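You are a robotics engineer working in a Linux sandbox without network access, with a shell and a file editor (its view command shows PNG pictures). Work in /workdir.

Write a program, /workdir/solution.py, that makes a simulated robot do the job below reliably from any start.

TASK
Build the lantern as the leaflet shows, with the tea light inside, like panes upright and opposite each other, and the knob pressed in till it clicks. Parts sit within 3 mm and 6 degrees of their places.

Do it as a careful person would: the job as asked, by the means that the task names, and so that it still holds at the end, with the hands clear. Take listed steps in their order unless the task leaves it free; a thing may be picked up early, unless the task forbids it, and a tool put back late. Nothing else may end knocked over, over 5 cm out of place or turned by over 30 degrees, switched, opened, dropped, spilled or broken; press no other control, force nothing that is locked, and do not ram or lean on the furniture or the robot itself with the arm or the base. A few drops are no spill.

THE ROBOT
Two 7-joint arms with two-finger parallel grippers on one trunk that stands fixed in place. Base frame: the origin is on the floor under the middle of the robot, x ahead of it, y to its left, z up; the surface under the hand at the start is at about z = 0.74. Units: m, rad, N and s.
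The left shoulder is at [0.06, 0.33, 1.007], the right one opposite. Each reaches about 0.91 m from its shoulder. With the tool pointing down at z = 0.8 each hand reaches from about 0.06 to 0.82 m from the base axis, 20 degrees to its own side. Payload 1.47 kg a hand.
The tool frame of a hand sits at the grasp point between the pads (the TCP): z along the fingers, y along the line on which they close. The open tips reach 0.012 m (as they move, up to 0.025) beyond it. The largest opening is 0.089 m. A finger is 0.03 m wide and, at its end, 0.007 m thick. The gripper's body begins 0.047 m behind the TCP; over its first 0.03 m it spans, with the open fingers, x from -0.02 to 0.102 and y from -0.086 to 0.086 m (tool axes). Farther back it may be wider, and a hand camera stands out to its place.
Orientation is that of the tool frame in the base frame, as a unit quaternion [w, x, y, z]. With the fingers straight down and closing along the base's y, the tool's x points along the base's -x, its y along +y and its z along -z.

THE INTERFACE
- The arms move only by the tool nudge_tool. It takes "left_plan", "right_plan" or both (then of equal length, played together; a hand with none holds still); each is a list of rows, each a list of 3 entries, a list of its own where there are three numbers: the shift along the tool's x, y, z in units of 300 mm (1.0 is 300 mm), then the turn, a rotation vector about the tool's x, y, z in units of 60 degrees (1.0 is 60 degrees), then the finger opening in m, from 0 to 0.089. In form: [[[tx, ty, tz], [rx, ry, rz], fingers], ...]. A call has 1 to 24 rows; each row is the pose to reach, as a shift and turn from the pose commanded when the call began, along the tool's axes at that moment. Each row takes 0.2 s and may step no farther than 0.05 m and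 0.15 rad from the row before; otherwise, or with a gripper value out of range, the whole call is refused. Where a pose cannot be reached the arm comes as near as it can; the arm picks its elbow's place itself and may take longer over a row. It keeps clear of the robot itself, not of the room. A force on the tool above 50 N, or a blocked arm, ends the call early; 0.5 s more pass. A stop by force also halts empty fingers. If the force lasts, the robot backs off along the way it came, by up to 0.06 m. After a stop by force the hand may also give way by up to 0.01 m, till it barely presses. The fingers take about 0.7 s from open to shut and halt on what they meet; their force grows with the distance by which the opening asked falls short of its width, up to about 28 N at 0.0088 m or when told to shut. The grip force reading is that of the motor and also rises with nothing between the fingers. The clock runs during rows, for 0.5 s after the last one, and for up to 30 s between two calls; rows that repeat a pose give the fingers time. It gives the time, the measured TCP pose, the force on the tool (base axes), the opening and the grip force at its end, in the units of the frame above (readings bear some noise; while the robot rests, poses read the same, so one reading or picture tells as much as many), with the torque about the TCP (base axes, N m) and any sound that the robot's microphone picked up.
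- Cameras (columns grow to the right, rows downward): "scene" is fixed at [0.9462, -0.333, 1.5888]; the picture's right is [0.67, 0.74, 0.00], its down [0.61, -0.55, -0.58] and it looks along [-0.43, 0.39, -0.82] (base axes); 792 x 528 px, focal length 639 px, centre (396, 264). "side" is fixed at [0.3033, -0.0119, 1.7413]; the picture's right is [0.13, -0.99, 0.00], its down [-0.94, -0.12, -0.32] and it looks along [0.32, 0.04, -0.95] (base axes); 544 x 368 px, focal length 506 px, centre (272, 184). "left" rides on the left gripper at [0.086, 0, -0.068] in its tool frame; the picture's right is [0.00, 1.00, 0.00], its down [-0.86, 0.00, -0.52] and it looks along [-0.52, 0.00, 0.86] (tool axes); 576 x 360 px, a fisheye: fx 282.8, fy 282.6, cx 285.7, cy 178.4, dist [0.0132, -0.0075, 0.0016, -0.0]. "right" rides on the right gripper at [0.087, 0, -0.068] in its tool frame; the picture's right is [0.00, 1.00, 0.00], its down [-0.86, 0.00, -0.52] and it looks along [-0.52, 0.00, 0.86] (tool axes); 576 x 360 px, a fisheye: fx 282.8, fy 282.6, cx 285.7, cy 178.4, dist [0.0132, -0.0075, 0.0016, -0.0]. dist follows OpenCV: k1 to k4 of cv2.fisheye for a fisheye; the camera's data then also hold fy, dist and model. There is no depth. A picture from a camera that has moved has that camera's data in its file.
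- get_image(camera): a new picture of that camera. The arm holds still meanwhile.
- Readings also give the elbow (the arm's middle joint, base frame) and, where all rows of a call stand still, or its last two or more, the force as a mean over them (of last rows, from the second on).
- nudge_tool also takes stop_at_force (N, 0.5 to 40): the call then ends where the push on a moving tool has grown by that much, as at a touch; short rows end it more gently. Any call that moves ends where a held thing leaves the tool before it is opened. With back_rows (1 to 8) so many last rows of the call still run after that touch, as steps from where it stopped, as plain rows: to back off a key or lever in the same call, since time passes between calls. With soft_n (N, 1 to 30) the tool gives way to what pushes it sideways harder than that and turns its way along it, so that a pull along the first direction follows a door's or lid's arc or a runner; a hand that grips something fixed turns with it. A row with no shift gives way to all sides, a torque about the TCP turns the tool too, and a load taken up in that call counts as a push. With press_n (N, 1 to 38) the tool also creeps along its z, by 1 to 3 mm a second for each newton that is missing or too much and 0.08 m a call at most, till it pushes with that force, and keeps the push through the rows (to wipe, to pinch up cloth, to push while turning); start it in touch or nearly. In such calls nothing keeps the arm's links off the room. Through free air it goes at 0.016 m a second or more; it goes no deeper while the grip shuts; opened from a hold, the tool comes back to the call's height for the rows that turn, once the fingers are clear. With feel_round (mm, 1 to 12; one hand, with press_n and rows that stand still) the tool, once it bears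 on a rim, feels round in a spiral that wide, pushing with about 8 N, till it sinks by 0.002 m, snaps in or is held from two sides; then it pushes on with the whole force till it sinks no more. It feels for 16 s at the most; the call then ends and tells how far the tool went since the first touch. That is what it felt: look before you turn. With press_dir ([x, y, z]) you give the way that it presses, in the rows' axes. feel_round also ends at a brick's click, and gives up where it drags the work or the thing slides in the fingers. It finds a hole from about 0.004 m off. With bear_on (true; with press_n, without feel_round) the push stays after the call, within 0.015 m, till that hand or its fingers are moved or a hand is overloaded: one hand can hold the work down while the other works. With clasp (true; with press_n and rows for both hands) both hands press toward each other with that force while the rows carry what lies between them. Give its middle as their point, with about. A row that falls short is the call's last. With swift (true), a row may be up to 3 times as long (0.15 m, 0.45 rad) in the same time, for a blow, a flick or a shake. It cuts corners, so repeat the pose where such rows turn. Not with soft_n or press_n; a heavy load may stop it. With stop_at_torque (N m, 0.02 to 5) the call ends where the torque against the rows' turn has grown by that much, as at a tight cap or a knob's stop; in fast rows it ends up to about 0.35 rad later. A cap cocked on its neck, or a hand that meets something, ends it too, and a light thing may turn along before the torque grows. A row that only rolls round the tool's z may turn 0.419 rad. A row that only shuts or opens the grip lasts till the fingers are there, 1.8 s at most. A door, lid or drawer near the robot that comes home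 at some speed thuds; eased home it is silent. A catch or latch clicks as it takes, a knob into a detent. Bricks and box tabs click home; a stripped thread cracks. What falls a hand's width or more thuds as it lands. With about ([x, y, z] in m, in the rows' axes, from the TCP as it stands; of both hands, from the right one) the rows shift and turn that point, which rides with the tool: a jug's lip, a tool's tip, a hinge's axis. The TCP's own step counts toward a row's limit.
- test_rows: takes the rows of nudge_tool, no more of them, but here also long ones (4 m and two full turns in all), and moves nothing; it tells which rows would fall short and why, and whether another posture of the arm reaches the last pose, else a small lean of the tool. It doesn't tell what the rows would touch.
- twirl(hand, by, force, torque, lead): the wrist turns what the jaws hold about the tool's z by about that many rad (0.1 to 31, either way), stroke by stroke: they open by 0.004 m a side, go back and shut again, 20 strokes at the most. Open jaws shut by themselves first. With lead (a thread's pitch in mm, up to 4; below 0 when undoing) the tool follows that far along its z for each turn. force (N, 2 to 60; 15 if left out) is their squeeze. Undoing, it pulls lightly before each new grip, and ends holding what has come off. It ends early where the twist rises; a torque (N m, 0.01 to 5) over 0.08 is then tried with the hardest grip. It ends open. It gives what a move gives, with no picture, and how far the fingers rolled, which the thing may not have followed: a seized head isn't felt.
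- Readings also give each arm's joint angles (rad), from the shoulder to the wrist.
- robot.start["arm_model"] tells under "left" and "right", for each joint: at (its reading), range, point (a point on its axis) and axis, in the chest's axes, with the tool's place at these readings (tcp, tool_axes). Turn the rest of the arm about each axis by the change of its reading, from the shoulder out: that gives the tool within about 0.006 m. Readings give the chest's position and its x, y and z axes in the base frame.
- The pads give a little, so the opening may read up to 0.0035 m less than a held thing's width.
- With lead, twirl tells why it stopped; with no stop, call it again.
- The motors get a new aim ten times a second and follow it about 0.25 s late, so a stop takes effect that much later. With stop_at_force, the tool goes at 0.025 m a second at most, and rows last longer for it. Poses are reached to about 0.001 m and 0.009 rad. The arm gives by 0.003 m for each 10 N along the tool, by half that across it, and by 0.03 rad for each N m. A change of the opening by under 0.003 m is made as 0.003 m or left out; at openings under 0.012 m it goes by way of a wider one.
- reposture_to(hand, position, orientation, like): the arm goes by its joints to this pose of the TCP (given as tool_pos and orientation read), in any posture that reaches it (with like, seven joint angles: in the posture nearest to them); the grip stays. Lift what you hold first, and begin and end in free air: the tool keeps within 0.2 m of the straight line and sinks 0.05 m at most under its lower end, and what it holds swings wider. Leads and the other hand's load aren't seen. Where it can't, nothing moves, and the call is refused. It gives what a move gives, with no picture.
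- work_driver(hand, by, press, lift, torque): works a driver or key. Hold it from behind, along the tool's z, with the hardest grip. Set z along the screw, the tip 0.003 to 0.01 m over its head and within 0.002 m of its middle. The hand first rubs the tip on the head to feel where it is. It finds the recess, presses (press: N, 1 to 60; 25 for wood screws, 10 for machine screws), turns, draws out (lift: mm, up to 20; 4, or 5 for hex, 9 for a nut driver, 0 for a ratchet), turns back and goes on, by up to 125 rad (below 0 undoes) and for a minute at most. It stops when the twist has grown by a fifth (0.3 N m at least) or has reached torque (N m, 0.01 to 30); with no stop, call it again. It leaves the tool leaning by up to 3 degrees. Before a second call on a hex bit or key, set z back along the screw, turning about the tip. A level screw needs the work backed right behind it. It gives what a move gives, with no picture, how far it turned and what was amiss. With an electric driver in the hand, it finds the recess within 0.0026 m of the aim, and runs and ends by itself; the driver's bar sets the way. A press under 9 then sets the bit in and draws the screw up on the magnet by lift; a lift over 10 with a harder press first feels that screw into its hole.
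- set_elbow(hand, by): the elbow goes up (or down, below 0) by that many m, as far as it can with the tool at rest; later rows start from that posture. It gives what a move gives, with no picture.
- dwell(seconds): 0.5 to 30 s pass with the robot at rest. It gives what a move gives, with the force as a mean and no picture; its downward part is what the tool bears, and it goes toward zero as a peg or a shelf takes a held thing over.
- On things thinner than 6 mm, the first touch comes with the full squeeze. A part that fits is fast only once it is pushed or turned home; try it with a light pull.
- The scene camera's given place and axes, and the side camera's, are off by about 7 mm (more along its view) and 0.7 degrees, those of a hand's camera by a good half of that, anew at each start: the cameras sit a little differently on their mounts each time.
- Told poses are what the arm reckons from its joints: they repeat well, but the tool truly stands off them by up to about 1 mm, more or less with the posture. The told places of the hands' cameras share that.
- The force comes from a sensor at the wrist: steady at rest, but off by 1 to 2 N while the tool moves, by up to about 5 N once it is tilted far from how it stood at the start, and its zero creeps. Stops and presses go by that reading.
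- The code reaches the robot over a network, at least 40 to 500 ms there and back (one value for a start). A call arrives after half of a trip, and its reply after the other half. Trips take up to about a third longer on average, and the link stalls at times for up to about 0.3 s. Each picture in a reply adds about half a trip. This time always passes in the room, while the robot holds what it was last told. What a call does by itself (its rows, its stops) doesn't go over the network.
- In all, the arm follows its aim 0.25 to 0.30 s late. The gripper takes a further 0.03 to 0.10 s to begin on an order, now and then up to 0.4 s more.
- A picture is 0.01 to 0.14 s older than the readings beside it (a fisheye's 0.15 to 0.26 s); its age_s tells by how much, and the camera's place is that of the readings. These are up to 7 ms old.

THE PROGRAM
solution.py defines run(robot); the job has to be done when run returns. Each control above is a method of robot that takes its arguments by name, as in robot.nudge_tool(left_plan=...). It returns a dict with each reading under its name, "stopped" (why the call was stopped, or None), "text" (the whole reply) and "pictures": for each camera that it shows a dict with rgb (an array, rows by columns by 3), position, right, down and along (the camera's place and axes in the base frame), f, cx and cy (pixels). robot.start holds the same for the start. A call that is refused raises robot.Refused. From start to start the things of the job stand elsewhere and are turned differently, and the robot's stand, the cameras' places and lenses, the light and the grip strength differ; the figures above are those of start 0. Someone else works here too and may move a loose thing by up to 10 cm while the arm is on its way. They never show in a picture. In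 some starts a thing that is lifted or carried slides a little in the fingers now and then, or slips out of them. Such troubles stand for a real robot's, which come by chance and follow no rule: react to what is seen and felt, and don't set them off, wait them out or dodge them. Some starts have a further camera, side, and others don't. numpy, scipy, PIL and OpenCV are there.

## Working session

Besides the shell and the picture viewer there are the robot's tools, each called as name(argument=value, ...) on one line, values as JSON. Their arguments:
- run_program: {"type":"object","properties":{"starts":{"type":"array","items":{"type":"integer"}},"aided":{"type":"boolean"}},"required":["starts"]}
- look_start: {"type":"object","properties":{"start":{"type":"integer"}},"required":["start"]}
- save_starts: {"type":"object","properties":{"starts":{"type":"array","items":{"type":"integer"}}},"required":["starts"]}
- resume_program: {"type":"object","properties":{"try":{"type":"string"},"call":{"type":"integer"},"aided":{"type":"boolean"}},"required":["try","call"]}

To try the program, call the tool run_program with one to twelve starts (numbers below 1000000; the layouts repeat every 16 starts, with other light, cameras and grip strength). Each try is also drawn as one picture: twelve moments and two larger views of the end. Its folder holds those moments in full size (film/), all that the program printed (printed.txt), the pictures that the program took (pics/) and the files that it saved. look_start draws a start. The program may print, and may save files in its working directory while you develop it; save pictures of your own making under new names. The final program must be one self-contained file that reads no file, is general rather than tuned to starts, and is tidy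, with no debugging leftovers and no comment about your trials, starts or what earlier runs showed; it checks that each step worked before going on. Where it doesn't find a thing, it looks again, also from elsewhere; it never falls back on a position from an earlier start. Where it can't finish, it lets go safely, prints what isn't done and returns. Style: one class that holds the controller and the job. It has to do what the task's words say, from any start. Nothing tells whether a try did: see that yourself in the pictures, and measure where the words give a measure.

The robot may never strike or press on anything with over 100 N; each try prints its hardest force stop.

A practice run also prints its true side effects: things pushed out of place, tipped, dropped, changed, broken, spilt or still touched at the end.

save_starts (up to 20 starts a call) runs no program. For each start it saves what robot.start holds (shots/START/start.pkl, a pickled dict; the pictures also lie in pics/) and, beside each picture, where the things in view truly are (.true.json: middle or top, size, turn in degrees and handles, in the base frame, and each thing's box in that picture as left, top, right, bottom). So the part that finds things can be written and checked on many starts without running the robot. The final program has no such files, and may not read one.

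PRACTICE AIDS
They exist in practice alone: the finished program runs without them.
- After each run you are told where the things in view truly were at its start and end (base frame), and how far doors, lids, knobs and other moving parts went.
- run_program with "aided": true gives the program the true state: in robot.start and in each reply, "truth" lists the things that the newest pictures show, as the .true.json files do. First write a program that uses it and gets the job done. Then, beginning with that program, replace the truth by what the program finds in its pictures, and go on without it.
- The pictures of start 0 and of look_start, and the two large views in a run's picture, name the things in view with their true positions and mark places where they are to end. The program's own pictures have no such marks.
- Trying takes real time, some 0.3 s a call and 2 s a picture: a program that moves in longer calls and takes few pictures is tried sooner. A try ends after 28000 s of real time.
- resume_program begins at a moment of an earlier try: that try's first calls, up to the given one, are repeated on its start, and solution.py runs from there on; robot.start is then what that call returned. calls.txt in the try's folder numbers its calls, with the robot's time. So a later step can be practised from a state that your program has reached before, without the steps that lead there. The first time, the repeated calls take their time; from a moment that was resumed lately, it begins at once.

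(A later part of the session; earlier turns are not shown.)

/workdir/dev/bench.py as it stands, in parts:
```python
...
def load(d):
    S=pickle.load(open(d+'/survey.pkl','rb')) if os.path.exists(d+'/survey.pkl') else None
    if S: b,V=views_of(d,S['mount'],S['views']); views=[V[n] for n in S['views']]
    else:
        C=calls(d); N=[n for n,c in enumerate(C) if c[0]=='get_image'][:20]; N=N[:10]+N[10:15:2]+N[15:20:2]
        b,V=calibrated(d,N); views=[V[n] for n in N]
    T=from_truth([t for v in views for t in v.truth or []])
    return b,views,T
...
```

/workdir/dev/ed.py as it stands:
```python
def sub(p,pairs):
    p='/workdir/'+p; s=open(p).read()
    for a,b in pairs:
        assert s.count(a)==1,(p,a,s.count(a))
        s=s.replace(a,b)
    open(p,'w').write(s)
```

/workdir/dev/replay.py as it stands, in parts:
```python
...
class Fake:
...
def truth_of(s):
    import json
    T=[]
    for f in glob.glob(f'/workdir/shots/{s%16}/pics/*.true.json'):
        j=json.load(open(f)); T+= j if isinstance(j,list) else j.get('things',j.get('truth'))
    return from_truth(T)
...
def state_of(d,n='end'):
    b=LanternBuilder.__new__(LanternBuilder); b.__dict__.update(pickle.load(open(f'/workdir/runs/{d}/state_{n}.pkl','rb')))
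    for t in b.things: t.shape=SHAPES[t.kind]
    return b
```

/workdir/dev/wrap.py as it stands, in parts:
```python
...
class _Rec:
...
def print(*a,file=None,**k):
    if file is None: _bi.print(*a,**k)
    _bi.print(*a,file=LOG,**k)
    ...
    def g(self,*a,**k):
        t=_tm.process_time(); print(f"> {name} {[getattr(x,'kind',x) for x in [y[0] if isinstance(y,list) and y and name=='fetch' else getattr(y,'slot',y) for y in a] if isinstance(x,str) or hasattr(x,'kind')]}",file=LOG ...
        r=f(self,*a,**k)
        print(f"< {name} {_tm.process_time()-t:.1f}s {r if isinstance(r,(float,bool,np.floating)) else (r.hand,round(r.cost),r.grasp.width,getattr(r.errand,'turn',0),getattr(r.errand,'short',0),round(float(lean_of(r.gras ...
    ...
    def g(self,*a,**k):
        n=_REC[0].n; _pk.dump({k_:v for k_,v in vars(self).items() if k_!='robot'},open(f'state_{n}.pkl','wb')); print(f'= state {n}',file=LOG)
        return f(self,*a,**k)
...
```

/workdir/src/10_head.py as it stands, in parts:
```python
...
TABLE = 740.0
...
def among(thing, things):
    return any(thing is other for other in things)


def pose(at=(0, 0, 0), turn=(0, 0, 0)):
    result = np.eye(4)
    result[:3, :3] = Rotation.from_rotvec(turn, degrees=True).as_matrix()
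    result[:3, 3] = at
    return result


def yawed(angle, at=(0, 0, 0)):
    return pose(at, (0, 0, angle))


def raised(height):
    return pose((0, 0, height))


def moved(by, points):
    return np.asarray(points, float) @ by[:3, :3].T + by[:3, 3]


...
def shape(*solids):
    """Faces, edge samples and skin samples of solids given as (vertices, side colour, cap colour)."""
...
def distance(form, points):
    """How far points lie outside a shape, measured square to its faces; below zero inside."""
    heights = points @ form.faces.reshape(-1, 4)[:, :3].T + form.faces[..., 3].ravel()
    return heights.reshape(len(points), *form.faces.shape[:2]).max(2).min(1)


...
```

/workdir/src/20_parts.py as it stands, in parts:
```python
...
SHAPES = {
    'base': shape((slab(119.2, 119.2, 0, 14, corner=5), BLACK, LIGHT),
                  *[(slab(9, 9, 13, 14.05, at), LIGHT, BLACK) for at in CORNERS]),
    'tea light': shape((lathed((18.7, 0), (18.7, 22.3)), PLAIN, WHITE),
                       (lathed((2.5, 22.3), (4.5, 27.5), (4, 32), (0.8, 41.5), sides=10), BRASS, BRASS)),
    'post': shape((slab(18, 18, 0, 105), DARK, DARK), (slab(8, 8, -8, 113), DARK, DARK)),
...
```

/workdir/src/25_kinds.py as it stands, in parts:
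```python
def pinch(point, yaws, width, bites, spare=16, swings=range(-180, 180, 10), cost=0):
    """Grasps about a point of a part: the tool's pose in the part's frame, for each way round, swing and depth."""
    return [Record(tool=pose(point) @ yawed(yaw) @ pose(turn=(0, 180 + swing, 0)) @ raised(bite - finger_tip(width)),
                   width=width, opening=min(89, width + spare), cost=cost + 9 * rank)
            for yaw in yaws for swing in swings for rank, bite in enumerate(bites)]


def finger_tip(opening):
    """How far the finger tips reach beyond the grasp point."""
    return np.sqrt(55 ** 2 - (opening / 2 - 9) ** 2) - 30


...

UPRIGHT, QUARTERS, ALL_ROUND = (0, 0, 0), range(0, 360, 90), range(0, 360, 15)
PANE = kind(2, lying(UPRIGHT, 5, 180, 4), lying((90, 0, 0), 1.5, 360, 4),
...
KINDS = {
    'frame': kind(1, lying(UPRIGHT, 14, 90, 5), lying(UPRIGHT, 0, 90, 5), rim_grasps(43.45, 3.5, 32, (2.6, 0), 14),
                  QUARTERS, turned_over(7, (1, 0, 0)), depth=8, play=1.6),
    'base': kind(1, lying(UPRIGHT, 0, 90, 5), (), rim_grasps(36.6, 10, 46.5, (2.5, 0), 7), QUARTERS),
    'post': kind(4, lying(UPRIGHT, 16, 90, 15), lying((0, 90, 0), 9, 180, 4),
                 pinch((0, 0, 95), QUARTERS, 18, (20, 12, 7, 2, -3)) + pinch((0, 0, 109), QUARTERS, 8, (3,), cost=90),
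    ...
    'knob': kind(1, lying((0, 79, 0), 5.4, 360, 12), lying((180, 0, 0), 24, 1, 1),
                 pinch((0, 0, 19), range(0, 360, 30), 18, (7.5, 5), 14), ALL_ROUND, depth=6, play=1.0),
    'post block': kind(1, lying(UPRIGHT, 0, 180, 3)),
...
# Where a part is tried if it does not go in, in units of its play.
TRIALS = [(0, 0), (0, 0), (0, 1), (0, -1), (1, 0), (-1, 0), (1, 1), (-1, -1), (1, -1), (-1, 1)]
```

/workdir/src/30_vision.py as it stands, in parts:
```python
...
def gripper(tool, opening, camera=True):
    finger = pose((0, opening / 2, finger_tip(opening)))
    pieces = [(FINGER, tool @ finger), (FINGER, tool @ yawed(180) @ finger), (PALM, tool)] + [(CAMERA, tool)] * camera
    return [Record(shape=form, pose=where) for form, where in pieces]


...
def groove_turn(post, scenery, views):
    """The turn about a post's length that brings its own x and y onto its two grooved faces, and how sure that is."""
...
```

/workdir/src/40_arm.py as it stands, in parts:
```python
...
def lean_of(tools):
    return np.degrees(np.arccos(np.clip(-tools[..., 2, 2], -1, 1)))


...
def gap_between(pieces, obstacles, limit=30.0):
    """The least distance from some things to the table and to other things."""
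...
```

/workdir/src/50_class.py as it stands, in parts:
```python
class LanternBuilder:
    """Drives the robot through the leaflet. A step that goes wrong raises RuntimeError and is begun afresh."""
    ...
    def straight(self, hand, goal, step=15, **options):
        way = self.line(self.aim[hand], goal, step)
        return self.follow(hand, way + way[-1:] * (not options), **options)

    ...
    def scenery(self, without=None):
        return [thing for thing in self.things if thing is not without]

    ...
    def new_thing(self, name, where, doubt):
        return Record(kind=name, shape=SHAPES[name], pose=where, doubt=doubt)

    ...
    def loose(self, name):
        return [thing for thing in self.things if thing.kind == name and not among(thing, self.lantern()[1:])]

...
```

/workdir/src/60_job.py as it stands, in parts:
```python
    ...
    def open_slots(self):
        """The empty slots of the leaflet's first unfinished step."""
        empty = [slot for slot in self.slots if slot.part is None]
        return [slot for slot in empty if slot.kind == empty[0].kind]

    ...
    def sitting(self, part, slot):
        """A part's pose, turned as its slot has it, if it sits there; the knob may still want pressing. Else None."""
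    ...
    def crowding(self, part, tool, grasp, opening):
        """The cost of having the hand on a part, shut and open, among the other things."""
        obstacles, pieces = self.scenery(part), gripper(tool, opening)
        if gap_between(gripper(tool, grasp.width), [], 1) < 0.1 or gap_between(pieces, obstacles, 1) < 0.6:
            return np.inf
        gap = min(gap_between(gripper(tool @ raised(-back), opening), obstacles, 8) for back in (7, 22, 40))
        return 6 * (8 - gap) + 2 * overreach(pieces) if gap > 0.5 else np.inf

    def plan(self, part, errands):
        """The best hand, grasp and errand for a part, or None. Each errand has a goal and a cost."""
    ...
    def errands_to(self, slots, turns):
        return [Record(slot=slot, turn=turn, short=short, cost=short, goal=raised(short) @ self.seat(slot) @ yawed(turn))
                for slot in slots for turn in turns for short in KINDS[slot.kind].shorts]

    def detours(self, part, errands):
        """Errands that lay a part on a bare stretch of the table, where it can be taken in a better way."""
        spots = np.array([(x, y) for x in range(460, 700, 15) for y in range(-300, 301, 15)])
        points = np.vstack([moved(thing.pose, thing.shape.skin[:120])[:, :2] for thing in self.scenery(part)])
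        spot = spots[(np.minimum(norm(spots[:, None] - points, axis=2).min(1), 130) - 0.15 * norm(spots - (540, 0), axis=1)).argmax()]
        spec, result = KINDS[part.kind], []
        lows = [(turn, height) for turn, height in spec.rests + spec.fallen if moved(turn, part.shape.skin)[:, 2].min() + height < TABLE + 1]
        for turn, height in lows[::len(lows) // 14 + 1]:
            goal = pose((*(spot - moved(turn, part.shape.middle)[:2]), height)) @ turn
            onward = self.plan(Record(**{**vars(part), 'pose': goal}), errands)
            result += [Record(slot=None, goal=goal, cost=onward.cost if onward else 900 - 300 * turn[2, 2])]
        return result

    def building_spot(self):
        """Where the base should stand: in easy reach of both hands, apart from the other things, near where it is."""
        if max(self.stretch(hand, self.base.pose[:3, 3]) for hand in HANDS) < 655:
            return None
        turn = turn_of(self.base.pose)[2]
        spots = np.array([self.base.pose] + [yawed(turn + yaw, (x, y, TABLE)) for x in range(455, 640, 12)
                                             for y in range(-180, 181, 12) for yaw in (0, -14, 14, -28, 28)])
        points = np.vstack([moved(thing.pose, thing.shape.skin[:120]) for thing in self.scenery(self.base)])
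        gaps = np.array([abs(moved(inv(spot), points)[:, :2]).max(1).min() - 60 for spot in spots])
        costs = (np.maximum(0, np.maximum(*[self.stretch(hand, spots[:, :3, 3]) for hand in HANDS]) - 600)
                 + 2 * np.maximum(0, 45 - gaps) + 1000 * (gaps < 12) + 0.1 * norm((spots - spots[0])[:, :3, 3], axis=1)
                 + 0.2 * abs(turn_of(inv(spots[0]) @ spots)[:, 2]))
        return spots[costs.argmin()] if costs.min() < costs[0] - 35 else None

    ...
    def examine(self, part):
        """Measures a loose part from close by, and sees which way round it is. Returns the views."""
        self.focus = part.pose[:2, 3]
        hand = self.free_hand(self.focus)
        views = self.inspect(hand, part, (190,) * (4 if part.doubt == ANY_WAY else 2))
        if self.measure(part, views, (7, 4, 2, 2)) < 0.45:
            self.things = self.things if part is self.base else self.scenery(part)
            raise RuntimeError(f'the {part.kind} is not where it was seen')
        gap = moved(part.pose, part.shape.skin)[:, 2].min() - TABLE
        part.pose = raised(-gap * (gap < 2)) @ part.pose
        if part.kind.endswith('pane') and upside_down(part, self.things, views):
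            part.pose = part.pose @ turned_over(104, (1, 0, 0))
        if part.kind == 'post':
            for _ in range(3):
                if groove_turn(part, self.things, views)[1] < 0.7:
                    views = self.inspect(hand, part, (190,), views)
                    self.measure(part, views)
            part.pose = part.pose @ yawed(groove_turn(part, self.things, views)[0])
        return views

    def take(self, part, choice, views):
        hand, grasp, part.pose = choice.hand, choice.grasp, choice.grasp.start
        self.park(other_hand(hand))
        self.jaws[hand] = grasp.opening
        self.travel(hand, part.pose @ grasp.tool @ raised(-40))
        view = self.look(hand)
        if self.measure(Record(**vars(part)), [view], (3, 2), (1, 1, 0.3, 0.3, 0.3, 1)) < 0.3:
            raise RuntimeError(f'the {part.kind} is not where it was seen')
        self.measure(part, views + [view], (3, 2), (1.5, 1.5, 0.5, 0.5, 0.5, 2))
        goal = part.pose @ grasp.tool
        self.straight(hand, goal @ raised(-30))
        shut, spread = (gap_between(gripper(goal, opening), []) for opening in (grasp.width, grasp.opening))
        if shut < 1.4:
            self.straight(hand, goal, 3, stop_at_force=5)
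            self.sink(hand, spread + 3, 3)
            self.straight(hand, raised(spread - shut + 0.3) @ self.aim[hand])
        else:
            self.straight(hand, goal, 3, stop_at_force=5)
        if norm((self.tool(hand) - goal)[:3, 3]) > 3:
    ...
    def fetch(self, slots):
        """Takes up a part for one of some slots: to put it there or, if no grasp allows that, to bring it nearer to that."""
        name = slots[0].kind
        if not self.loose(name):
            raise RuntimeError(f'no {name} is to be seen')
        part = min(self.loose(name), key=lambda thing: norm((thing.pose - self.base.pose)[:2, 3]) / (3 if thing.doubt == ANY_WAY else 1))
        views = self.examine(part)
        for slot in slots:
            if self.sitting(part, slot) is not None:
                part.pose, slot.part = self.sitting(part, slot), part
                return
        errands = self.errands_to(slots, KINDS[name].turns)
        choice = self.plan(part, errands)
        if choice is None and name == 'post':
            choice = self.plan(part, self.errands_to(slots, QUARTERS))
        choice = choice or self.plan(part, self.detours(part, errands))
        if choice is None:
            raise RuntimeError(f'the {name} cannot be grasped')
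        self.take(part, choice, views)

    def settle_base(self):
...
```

run_program(starts=[54,57,58,63], aided=true)

```text
start 54: the program ran to its end; ended at 1281 s after 426 calls; force stops 0; side effects: none; picture: runs/021_start54/film.png
truly, at the start (base frame, m): lantern base middle [0.517, 0.006, 0.747], turned 50.0 degrees; grooved post middle [0.657, 0.167, 0.808], turned 99.0 degrees; grooved post middle [0.666, 0.115, 0.808], turned -171.0 degrees; grooved post middle [0.674, 0.064, 0.808], turned 99.0 degrees; grooved post middle [0.682, 0.012, 0.808], turned -171.0 degrees; battery tea light middle [0.649, 0.265, 0.76], turned -172.0 degrees; red star pane middle [0.664, -0.216, 0.797], turned 4.0 degrees; green tree pane middle [0.67, -0.316, 0.797], turned 4.0 degrees; red star pane middle [0.667, -0.266, 0.797], turned 4.0 degrees; green tree pane middle [0.673, -0.366, 0.797], turned 4.0 degrees; top frame middle [0.52, 0.184, 0.757], turned -77.0 degrees; lantern roof middle [0.484, -0.154, 0.76], turned -107.0 degrees; brass knob middle [0.714, 0.036, 0.747], turned 31.0 degrees; frame rest middle [0.52, 0.184, 0.747], turned -77.0 degrees; post block middle [0.674, 0.064, 0.748], turned -81.0 degrees
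truly, at the end (base frame, m): lantern base middle [0.517, 0.005, 0.747], turned 50.0 degrees; grooved post middle [0.458, 0.0, 0.806], turned -39.0 degrees; grooved post middle [0.513, 0.065, 0.806], turned -130.0 degrees; grooved post middle [0.522, -0.054, 0.806], turned 49.0 degrees; grooved post middle [0.577, 0.01, 0.806], turned 139.0 degrees; battery tea light middle [0.518, 0.005, 0.765], turned 179.0 degrees; red star pane middle [0.549, -0.022, 0.806], turned 49.0 degrees; green tree pane middle [0.49, -0.027, 0.806], turned -40.0 degrees; red star pane middle [0.485, 0.032, 0.806], turned 50.0 degrees; green tree pane middle [0.545, 0.037, 0.806], turned -41.0 degrees; top frame middle [0.517, 0.005, 0.862], turned -130.0 degrees; lantern roof middle [0.518, 0.005, 0.88], turned -130.0 degrees; brass knob middle [0.714, 0.036, 0.747], turned 31.0 degrees
height 0.7
placed tea light 0.83 [-0.5 -0.5 -0.4]
height 7.5
height 0.8
placed post 0.92 [-0.4 -0.1  0.4]
height 1.5
placed post 0.89 [-0.6 -0.2  0.3]
height 1.0
placed post 0.9 [ 0.4 -0.3  0.1]
height 1.0
placed post 0.89 [-0.3 -0.2  0.2]
height -0.6
placed red pane 0.63 [-0.8 -0.   0.5]
height -1.1
placed red pane 0.72 [-1.5 -0.4 -1.3]
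height -0.6
placed green pane 0.63 [ 0.5 -0.2 -0.7]
height -2.1
placed green pane 0.74 [-0.8 -0.3  1.2]
height 0.9
placed frame 0.78 [-0.1  0.  -0.2]
height 0.1
placed roof 0.98 [ 0.1 -0.4  0.2]
Setback: the knob cannot be grasped.
Setback: the knob cannot be grasped.
Setback: the knob cannot be grasped.
Setback: the knob cannot be grasped.
Setback: the knob cannot be grasped.
Setback: the knob cannot be grasped.
Setback: the knob cannot be grasped.
Setback: the knob cannot be grasped.
Not done: knob, click of the knob.
real 1223 cpu 246

start 57: the program ran to its end; ended at 1464 s after 494 calls; force stops 0; side effects: none; picture: runs/021_start57/film.png
truly, at the start (base frame, m): lantern base middle [0.551, -0.07, 0.747], turned -178.0 degrees; grooved post middle [0.71, 0.322, 0.808], turned 82.0 degrees; grooved post middle [0.703, 0.27, 0.808], turned 172.0 degrees; grooved post middle [0.696, 0.219, 0.808], turned 82.0 degrees; grooved post middle [0.689, 0.167, 0.808], turned 172.0 degrees; battery tea light middle [0.801, 0.175, 0.76], turned -74.0 degrees; red star pane middle [0.686, -0.211, 0.797], turned 15.0 degrees; green tree pane middle [0.713, -0.308, 0.797], turned 15.0 degrees; red star pane middle [0.7, -0.259, 0.797], turned 15.0 degrees; green tree pane middle [0.726, -0.356, 0.797], turned 15.0 degrees; top frame middle [0.558, 0.181, 0.757], turned -97.0 degrees; lantern roof middle [0.509, -0.221, 0.76], turned -6.0 degrees; brass knob middle [0.764, 0.032, 0.747], turned -180.0 degrees; pane block middle [0.706, -0.282, 0.751], turned -75.0 degrees
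truly, at the end (base frame, m): lantern base middle [0.551, -0.07, 0.747], turned -178.0 degrees; grooved post middle [0.507, -0.029, 0.806], turned -91.0 degrees; grooved post middle [0.594, -0.111, 0.806], turned 179.0 degrees; grooved post middle [0.51, -0.113, 0.806], turned 2.0 degrees; grooved post middle [0.592, -0.026, 0.806], turned -177.0 degrees; battery tea light middle [0.55, -0.07, 0.765], turned -57.0 degrees; red star pane middle [0.552, -0.112, 0.806], turned 3.0 degrees; green tree pane middle [0.508, -0.072, 0.806], turned 92.0 degrees; red star pane middle [0.55, -0.028, 0.806], turned 3.0 degrees; green tree pane middle [0.593, -0.068, 0.806], turned 92.0 degrees; top frame middle [0.551, -0.07, 0.862], turned -88.0 degrees; lantern roof middle [0.552, -0.07, 0.88], turned 2.0 degrees; brass knob middle [0.764, 0.032, 0.747], turned -180.0 degrees
height 1.2
placed tea light 0.8 [-0.5 -0.2 -0.8]
height 0.8
placed post 0.89 [-0.1  0.  -1.4]
height 0.3
placed post 0.95 [0.1 0.3 0.3]
Setback: the post slipped out of the fingers.
height 1.0
placed post 0.94 [ 0.4 -0.1  0.6]
height 0.5
placed post 0.95 [-0.4  0.1  0.1]
height -1.1
placed red pane 0.71 [-0.1  0.4  1.1]
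height -1.2
placed red pane 0.71 [ 0.1 -0.5  0.6]
height -0.5
placed green pane 0.85 [0.9 2.3 0.5]
height -0.8
placed green pane 0.59 [-2.1 -0.1  1.1]
Setback: the frame slipped out of the fingers.
height 1.4
placed frame 0.76 [0.3 0.3 0.3]
height 0.3
placed roof 0.95 [0.8 0.6 0.1]
Setback: the knob cannot be grasped.
Setback: the knob cannot be grasped.
Setback: the knob cannot be grasped.
Setback: the knob cannot be grasped.
Setback: the knob cannot be grasped.
Setback: the knob cannot be grasped.
Setback: the knob cannot be grasped.
Setback: the knob cannot be grasped.
Not done: knob, click of the knob.
real 1330 cpu 245

start 58: the program ran to its end; ended at 1179 s after 455 calls; force stops 0; side effects: none; picture: runs/021_start58/film.png
truly, at the start (base frame, m): lantern base middle [0.701, -0.018, 0.747], turned 11.0 degrees; grooved post middle [0.686, 0.357, 0.808], turned 85.0 degrees; grooved post middle [0.681, 0.306, 0.808], turned 175.0 degrees; grooved post middle [0.677, 0.254, 0.808], turned 85.0 degrees; grooved post middle [0.672, 0.202, 0.808], turned 175.0 degrees; battery tea light middle [0.521, 0.084, 0.76], turned -157.0 degrees; red star pane middle [0.584, -0.146, 0.797], turned 21.0 degrees; green tree pane middle [0.62, -0.239, 0.797], turned 21.0 degrees; red star pane middle [0.602, -0.193, 0.797], turned 21.0 degrees; green tree pane middle [0.638, -0.286, 0.797], turned 21.0 degrees; top frame middle [0.523, 0.309, 0.757], turned -101.0 degrees; lantern roof middle [0.557, -0.013, 0.76], turned -53.0 degrees; brass knob middle [0.565, 0.173, 0.747], turned 116.0 degrees; frame rest middle [0.523, 0.309, 0.747], turned -101.0 degrees; pane block middle [0.611, -0.215, 0.751], turned -69.0 degrees; post block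 middle [0.677, 0.254, 0.748], turned -95.0 degrees
truly, at the end (base frame, m): lantern base middle [0.455, -0.085, 0.747], turned 39.0 degrees; grooved post middle [0.396, -0.079, 0.806], turned -51.0 degrees; grooved post middle [0.462, -0.026, 0.806], turned -141.0 degrees; grooved post middle [0.449, -0.144, 0.806], turned 40.0 degrees; grooved post middle [0.514, -0.091, 0.806], turned 130.0 degrees; battery tea light middle [0.456, -0.085, 0.765], turned 172.0 degrees; red star pane middle [0.481, -0.118, 0.806], turned 39.0 degrees; green tree pane middle [0.488, -0.059, 0.806], turned 128.0 degrees; red star pane middle [0.43, -0.052, 0.806], turned 39.0 degrees; green tree pane middle [0.423, -0.112, 0.806], turned 129.0 degrees; top frame middle [0.455, -0.085, 0.862], turned -141.0 degrees; lantern roof middle [0.455, -0.085, 0.88], turned -51.0 degrees; brass knob middle [0.565, 0.173, 0.747], turned 116.0 degrees; frame rest middle [0.523, 0.309, 0.747], turned -101.0 degrees
height 1.0
placed tea light 0.73 [ 0.5 -0.4 -0.9]
height 0.5
placed post 0.89 [-0.  -0.3  0.9]
height 0.7
placed post 0.93 [-0.3  0.3  0.5]
height 1.4
placed post 0.93 [-0.6 -0.4  0.4]
height 0.7
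placed post 0.97 [-0.2 -0.4  0.3]
height -1.0
placed red pane 0.66 [-0.   1.6  0.9]
height -0.6
placed red pane 0.45 [-0.8  0.2  1.8]
height -1.5
placed green pane 0.74 [ 1.2 -1.2  4. ]
height -0.6
placed green pane 0.77 [-0.  -0.1 -0.2]
height 1.5
placed frame 0.77 [-0.3 -0.3  0.3]
height 0.2
placed roof 0.77 [-0.1  0.1 -0. ]
Setback: the knob cannot be grasped.
Setback: the knob cannot be grasped.
Setback: the knob cannot be grasped.
Setback: the knob cannot be grasped.
Setback: the knob cannot be grasped.
Setback: the knob cannot be grasped.
Setback: the knob cannot be grasped.
Setback: the knob cannot be grasped.
Not done: knob, click of the knob.
real 1161 cpu 248

start 63: the program ran to its end; ended at 1035 s after 451 calls; force stops 0; side effects: none; picture: runs/021_start63/film.png
truly, at the start (base frame, m): lantern base middle [0.549, 0.171, 0.747], turned 88.0 degrees; grooved post middle [0.749, 0.432, 0.808], turned 86.0 degrees; grooved post middle [0.745, 0.381, 0.808], turned 176.0 degrees; grooved post middle [0.742, 0.329, 0.808], turned 86.0 degrees; grooved post middle [0.738, 0.277, 0.808], turned 176.0 degrees; battery tea light middle [0.526, -0.091, 0.76], turned 161.0 degrees; red star pane middle [0.706, 0.054, 0.797], turned -4.0 degrees; green tree pane middle [0.699, -0.046, 0.797], turned -4.0 degrees; red star pane middle [0.702, 0.004, 0.797], turned -4.0 degrees; green tree pane middle [0.695, -0.096, 0.797], turned -4.0 degrees; top frame middle [0.534, 0.356, 0.757], turned -93.0 degrees; lantern roof middle [0.66, -0.215, 0.76], turned 20.0 degrees; brass knob middle [0.639, 0.346, 0.747], turned 125.0 degrees; frame rest middle [0.534, 0.356, 0.747], turned -93.0 degrees; pane block middle [0.701, -0.019, 0.751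], turned -94.0 degrees; post block middle [0.742, 0.329, 0.748], turned -94.0 degrees
truly, at the end (base frame, m): lantern base middle [0.48, 0.096, 0.747], turned 88.0 degrees; grooved post middle [0.437, 0.055, 0.807], turned -1.0 degrees; grooved post middle [0.44, 0.139, 0.806], turned -91.0 degrees; grooved post middle [0.521, 0.052, 0.806], turned 86.0 degrees; grooved post middle [0.524, 0.136, 0.807], turned 178.0 degrees; battery tea light middle [0.481, 0.096, 0.765], turned 163.0 degrees; red star pane middle [0.478, 0.054, 0.806], turned -2.0 degrees; green tree pane middle [0.438, 0.097, 0.806], turned 88.0 degrees; red star pane middle [0.482, 0.138, 0.806], turned -2.0 degrees; green tree pane middle [0.523, 0.094, 0.806], turned 88.0 degrees; top frame middle [0.481, 0.096, 0.863], turned -92.0 degrees; lantern roof middle [0.481, 0.095, 0.88], turned 87.0 degrees; brass knob middle [0.481, 0.095, 0.909], turned 14.0 degrees; frame rest middle [0.534, 0.356, 0.747], turned -93.0 degrees
height 2.7
placed tea light 0.85 [ 0.7  0.1 -0.5]
height 0.8
placed post 0.89 [ 0.1  0.  -0.4]
height 0.9
placed post 0.95 [-0.1 -0.5  0.1]
height 0.4
placed post 0.94 [-0.1 -0.9  0.1]
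height 0.9
placed post 0.9 [-0.7  0.1  0.4]
height -1.0
placed red pane 0.76 [ 1.7 -0.8  0.9]
height -1.4
placed red pane 0.65 [-0.5  0.7  0.6]
height -0.7
placed green pane 0.72 [ 1.  -0.4 -0.3]
height -0.4
placed green pane 0.47 [3.4 0.  1. ]
height 1.1
placed frame 0.81 [1.  1.  0.1]
height -0.3
placed roof 0.92 [1.3 0.9 0.4]
placed knob 0.85 [1.4 1.3 5.3]
The lantern is built.
real 1089 cpu 81
```

```bash
cd /workdir && cat > dev/t8.py <<'E'
from replay import *
for run in ('021_start54','021_start57','021_start58'):
    b=state_of(run); part=b.loose('knob')[0]; spec=KINDS['knob']
    print(run,part.pose[:3,3],'tilt',np.degrees(np.arccos(part.pose[2,2])),'low',moved(part.pose,part.shape.skin)[:,2].min()-TABLE,'head',moved(part.pose,(0,0,19)))
    G=[g for g in spec.grasps if lean_of(part.pose@g.tool)<64]
    r=np.array([(lean_of(part.pose@g.tool),g.cost,gap_between(gripper(part.pose@g.tool,g.width),[],5),gap_between(gripper(part.pose@g.tool,g.opening),[part],5),gap_between(gripper(part.pose@g.tool,g.opening),b.scenery(part),5),b.crowding(part,part.pose@g.tool,g,g.opening)) for g in G])
    print(len(G),'table ok',(r[:,2]>0.1).sum(),'fits',(r[:,3]>0.5).sum(),'crowd',np.isfinite(r[:,5]).sum()); print(r[np.argsort(r[:,0])[:8]])
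E
python dev/t8.py; grep -A14 "> fetch ..knob" runs/021_start58/log.txt | head -24 | cut -c1-200
```

```text
021_start54 [711.23  43.89 746.59] tilt 81.70213917956357 low 0.0 head [717.18  26.06 749.34]
192 table ok 8 fits 8 crowd 0
[[ 2.33  0.    0.95  1.2  -3.42   inf]
 [ 2.33  9.    3.45  3.7  -3.42   inf]
 [ 2.33  0.    0.95  1.2  -3.42   inf]
 [ 2.33  9.    3.45  3.7  -3.42   inf]
 [ 8.45  0.   -0.69 -0.45 -3.42   inf]
 [ 8.45  9.    1.78  2.03 -3.42   inf]
 [ 8.45  0.   -0.69 -0.45 -3.42   inf]
 [ 8.45  9.    1.78  2.03 -3.42   inf]]
021_start57 [756.35  32.38 745.82] tilt 79.36407908820918 low 0.0 head [775.03  32.28 749.32]
188 table ok 2 fits 2 crowd 2
[[  7.38   0.    -0.35  -0.8   -0.8     inf]
 [  7.38   9.     2.13   1.68   1.68  63.45]
 [  7.38   0.    -0.35  -0.8   -0.8     inf]
 [  7.38   9.     2.13   1.68   1.68 166.98]
 [ 11.81   0.    -2.46  -2.92  -2.92    inf]
 [ 11.81   9.    -0.01  -0.47  -0.47    inf]
 [ 11.81   0.    -2.46  -2.92  -2.92    inf]
 [ 11.81   9.    -0.01  -0.47  -0.47    inf]]
021_start58 [569.43 180.77 746.21] tilt 80.8818327204326 low 0.0 head [560.08 164.51 749.22]
188 table ok 2 fits 0 crowd 0
[[12.03  0.   -1.62 -2.64 -2.64   inf]
 [12.03  9.    0.82 -0.2  -0.2    inf]
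 [12.03  0.   -1.62 -2.64 -2.64   inf]
 [12.03  9.    0.82 -0.2  -0.2    inf]
 [15.17  0.   -3.73 -4.75 -4.75   inf]
 [15.17  9.   -1.32 -2.34 -2.34   inf]
 [15.17  0.   -3.73 -4.75 -4.75   inf]
 [15.17  9.   -1.32 -2.34 -2.34   inf]]
> fetch ['knob']
> examine ['knob']
#334 t=746.5 nudge_tool right n=16 {} p=[ 370.8 -540.4 1060.1] w=89.0 F=[-0.1, 0.2, -0.1]  
#335 t=750.1 nudge_tool left n=13 {} p=[560.9 168.6 852.2] w=89.0 F=[1.0, -0.4, -1.4]  
#336 pic left
#337 t=753.7 nudge_tool left n=13 {} p=[549.5 186.7 849.7] w=89.0 F=[1.0, -0.3, -1.6]  
#338 pic left
      fit knob v=2 q=0.86 at [569.45 181.43 745.83] moved [ 0.47 -0.11  0.82] turned [ 3.02 -2.99  1.08] ERR [0.27 0.56 0.06] yaw 10.8 tilt 82.2/79
< examine 0.8s 
> plan ['knob']
< plan 1.0s 
> detours ['knob']
> plan ['knob']
< plan 1.7s ('left', 53, 18, 270, 0, 1, 80)
> plan ['knob']
--
> fetch ['knob']
> examine ['knob']
#351 t=806.7 nudge_tool left n=11 {} p=[580.3 161.4 851.4] w=89.0 F=[1.1, -0.6, -1.7]  
#352 pic left
#353 t=810.3 nudge_tool left n=13 {} p=[580.3 185.9 851.6] w=89.0 F=[1.5, -0.7, -1.5]  
#354 pic left
      fit knob v=2 q=0.85 at [569.24 180.77 744.98] moved [-0.21 -0.67 -1.7 ] turned [-0.46  2.37 -1.68] ERR [-0.11  0.03 -0.56] yaw 2.0 tilt 80.6/79
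< examine 0.7s 
```

```bash
cd /workdir/dev && python - <<'E'
from ed import sub
sub('src/25_kinds.py',[
('''UPRIGHT, QUARTERS, ALL_ROUND =''','''def end_grasps(rest, middle, length):
    """Grasps from above that take a lying part by its two ends, with the middle or the side of the fingers."""
    return [Record(tool=inv(rest) @ yawed(yaw, (middle, aside, 0.8 + finger_tip(length))) @ pose(turn=(0, 180, 0)),
                   width=length, opening=length + 14, cost=60 + abs(aside)) for yaw in (90, 270) for aside in (0, -8, 8)]


UPRIGHT, QUARTERS, ALL_ROUND ='''),
("pinch((0, 0, 19), range(0, 360, 30), 18, (7.5, 5), 14), ALL_ROUND, depth=6, play=1.0),",
 "pinch((0, 0, 19), range(0, 360, 30), 18, (7.5, 5, 2.5), 14) + end_grasps(pose((0, 0, 5.4), (0, 79, 0)), 9, 30),\n                 ALL_ROUND, depth=6, play=1.0),"),
("(1, -1), (-1, 1)]\n",'''(1, -1), (-1, 1)]


def table_attitudes(name):
    spec, skin = KINDS[name], SHAPES[name].skin
    return [(turn, height) for turn, height in spec.rests + spec.fallen if moved(turn, skin)[:, 2].min() + height < TABLE + 1]


def bedded(part):
    """A part's pose, made exact if it is close to lying on the bare table. A round part on its side gets its y level."""
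    spec, where = KINDS[part.kind], part.pose
    if spec.turns == ALL_ROUND and abs(where[2, 2]) < 0.99:
        where = where @ yawed(np.degrees(np.arctan2(-where[2, 1], -where[2, 0])))
    middle = moved(where, part.shape.middle)
    for (turn, height), flip, spin in itertools.product(table_attitudes(part.kind), spec.flips, QUARTERS):
        up = (where @ flip @ yawed(spin))[:3, :3] @ turn[2, :3]
        gap = middle[2] - height - moved(turn, part.shape.middle)[2]
        if up[2] > 0.995 and abs(gap) < 2.5:
            return pose(middle - (0, 0, gap), np.degrees(np.cross(up, (0, 0, 1)))) @ pose(-middle) @ where
    return where
''')])
sub('src/60_job.py',[
('''        gap = moved(part.pose, part.shape.skin)[:, 2].min() - TABLE
        part.pose = raised(-gap * (gap < 2)) @ part.pose
''',''),
('''            part.pose = part.pose @ yawed(groove_turn(part, self.things, views)[0])
''','''            part.pose = part.pose @ yawed(groove_turn(part, self.things, views)[0])
        part.pose = bedded(part)
'''),
('''        goal = part.pose @ grasp.tool
        self.straight(hand, goal @ raised(-30))''','''        part.pose = bedded(part)
        goal = part.pose @ grasp.tool
        self.straight(hand, goal @ raised(-30))'''),
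('''        spec, result = KINDS[part.kind], []
        lows = [(turn, height) for turn, height in spec.rests + spec.fallen if moved(turn, part.shape.skin)[:, 2].min() + height < TABLE + 1]
        for turn, height in lows[::len(lows) // 14 + 1]:
''','''        attitudes, result = table_attitudes(part.kind), []
        for turn, height in attitudes[::len(attitudes) // 14 + 1]:
'''),
('''        errands = self.errands_to(slots, KINDS[name].turns)
        choice = self.plan(part, errands)
        if choice is None and name == 'post':
            choice = self.plan(part, self.errands_to(slots, QUARTERS))
        choice = choice or self.plan(part, self.detours(part, errands))
        if choice is None:
            raise RuntimeError(f'the {name} cannot be grasped')
        self.take(part, choice, views)
''','''        self.take(part, self.choose(part, slots), views)
'''),
('''        """Takes up a part for one of some slots: to put it there or, if no grasp allows that, to bring it nearer to that."""
''','''        """Takes up a part for one of some slots, unless it sits there already."""
'''),
('''    def building_spot(self):''','''    def choose(self, part, slots):
        """How to put a part into one of some slots or, if no grasp allows that, where it can be grasped anew."""
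        errands = self.errands_to(slots, KINDS[part.kind].turns)
        choice = self.plan(part, errands)
        if choice is None and part.kind == 'post':
            choice = self.plan(part, self.errands_to(slots, QUARTERS))
        choice = choice or self.plan(part, self.detours(part, errands))
        if choice is None:
            raise RuntimeError(f'the {part.kind} cannot be grasped')
        return choice

    def building_spot(self):'''),
])
E
cd .. && cat > dev/cover.py <<'E'
from replay import *
def chain(b,part):
    out=[]
    for _ in range(4):
        slots=b.open_slots()
        try: c=b.choose(part,slots)
        except RuntimeError: return out+['NONE']
        e=c.errand; out.append(f"{c.hand[0]}{c.cost:.0f}/w{c.grasp.width:.0f}/{lean_of(c.grasp.start@c.grasp.tool):.0f}>{lean_of(e.goal@c.grasp.tool):.0f}"+('T' if e.slot is None else ''))
        part.pose=e.goal if e.slot is None else raised(-e.short)@e.goal
        if e.slot is not None and b.sitting(part,e.slot) is not None: return out
        part.pose=bedded(part)
    return out+['LOOP']
def staged(s,name,k):
    st=pickle.load(open(f'/workdir/shots/{s}/start.pkl','rb')); b=LanternBuilder(Fake(st)); b.things=truth_of(s)
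    for t in b.things: t.doubt=(1,)*6
    b.base=[t for t in b.things if t.kind=='base'][0]; spot=b.building_spot()
    if spot is not None: b.base.pose=spot
    idx=[i for i,sl in enumerate(b.slots) if sl.kind==name]; idx=idx[k%len(idx)]
    for sl in b.slots[:idx]:
        part=b.loose(sl.kind)[0] if b.loose(sl.kind) else b.new_thing(sl.kind,None,None)
        if not among(part,b.things): b.things.append(part)
        sl.part=part; part.pose=b.base.pose@sl.pose
    return b,b.loose(name)[0]
if __name__=='__main__':
    R=np.random.default_rng(int(sys.argv[1])); N=int(sys.argv[2])
    for name in sys.argv[3:]:
        bad=0
        for i in range(N):
            s=int(R.integers(16)); b,part=staged(s,name,int(R.integers(4))); A=table_attitudes(name); o=part.pose[:2,3]
            while True:
                turn,h=A[R.integers(len(A))]; xy=o+(b.base.pose[:2,3]-o)*R.random()+R.normal(size=2)*60
                part.pose=pose((*(xy-moved(turn,part.shape.middle)[:2]),h))@yawed(R.random()*360)@turn
                if 400<xy[0]<780 and min(gap_between([part],[t],5) if False else distance(t.shape,moved(inv(t.pose)@part.pose,part.shape.skin)).min() for t in b.scenery(part))>0.5: break
            near=min((distance(t.shape,moved(inv(t.pose)@part.pose,part.shape.skin)).min(),t.kind) for t in b.scenery(part))
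            t0=time.time(); tilt=np.degrees(np.arccos(np.clip(part.pose[2,2],-1,1))); r=chain(b,part); bad+=r[-1] in('NONE','LOOP')
            print(name,s,xy.round(),f'tilt {tilt:.0f} gap {near[0]:.0f} {near[1]}:',' '.join(r),f'{time.time()-t0:.0f}s',flush=True)
        print('==',name,'bad',bad,'of',N)
E
cat > dev/t8.py <<'E'
from cover import *
for run in ('021_start54','021_start57','021_start58'):
    b=state_of(run); part=b.loose('knob')[0]; part.pose=bedded(part); print(run,chain(b,part))
E
python dev/t8.py; (python dev/cover.py 1 16 post > /tmp/c1.txt 2>&1 &); timeout 500 python dev/cover.py 2 16 "red pane" > /tmp/c2.txt 2>&1; sleep 20; cat /tmp/c1.txt /tmp/c2.txt
```

```text
021_start54 ['NONE']
021_start57 ['l171/w18/21>100']
021_start58 ['l53/w18/1>80']
post 7 [614. 198.] tilt 90 gap 36 post: r61/w18/20>70 1s
post 15 [692. 295.] tilt 90 gap 2 post block: l60/w18/0>90 1s
post 0 [743. 162.] tilt 90 gap 50 post block: l166/w18/40>50 r2/w18/0>0 2s
post 13 [608.  74.] tilt 90 gap 44 base: l65/w18/20>70 1s
post 4 [468. 337.] tilt 90 gap 30 base: l55/w18/0>90 1s
post 11 [742. 138.] tilt 90 gap 58 knob: l59/w18/10>80 1s
post 5 [573. 169.] tilt 90 gap 17 frame: l53/w18/0>90 1s
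post 13 [648. 122.] tilt 90 gap 48 post: l58/w18/0>90 1s
post 14 [657. 134.] tilt 90 gap 64 post: r60/w18/0>90 1s
post 11 [446.  50.] tilt 90 gap 8 roof: r51/w18/0>90 1s
post 1 [626. 243.] tilt 90 gap 33 knob: l67/w18/10>80 1s
post 9 [737. 234.] tilt 90 gap 71 post: l353/w18/30>30T l55/w18/0>90 17s
post 0 [696. 183.] tilt 90 gap 1 post block: l77/w18/0>90 1s
post 8 [629. 180.] tilt 90 gap 16 post block: l109/w18/20>20T l58/w18/0>90 14s
post 6 [580.  47.] tilt 90 gap 11 post block: l148/w8/10>80 1s
post 1 [671. 359.] tilt 90 gap 35 post: l223/w18/10>10T r53/w18/0>90 13s
== post bad 0 of 16
red pane 13 [ 608. -306.] tilt 90 gap 25 pane block: NONE 6s
red pane 8 [692. -87.] tilt 90 gap 12 base: NONE 7s
red pane 7 [631. -12.] tilt 90 gap 9 base: l133/w73/0>90 0s
red pane 3 [ 630. -111.] tilt 90 gap 3 pane block: l952/w73/0>0T l949/w73/0>0T l949/w73/0>0T l949/w73/0>0T LOOP 25s
red pane 7 [ 507. -110.] tilt 90 gap 3 roof: l133/w73/0>90 0s
red pane 9 [ 555. -150.] tilt 90 gap 12 roof: r136/w73/0>90 0s
red pane 9 [ 593. -386.] tilt 90 gap 68 roof: r143/w73/0>90 0s
red pane 10 [406.  20.] tilt 90 gap 59 post: r135/w73/0>90 0s
red pane 1 [580.  80.] tilt 90 gap 2 red pane: NONE 5s
red pane 4 [513. 202.] tilt 90 gap 16 base: l136/w73/0>90 0s
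red pane 4 [515.  33.] tilt 90 gap 12 pane block: l139/w73/0>90 1s
red pane 0 [564. -29.] tilt 90 gap 6 base: r146/w73/0>90 0s
red pane 13 [491.  26.] tilt 90 gap 14 base: l950/w73/0>0T l949/w73/0>0T l949/w73/0>0T l949/w73/0>0T LOOP 20s
red pane 9 [ 693. -210.] tilt 90 gap 2 red pane: NONE 5s
red pane 9 [ 665. -204.] tilt 90 gap 2 red pane: r162/w73/0>90 0s
red pane 3 [416.  13.] tilt 90 gap 16 roof: l133/w73/0>90 0s
== red pane bad 6 of 16
```

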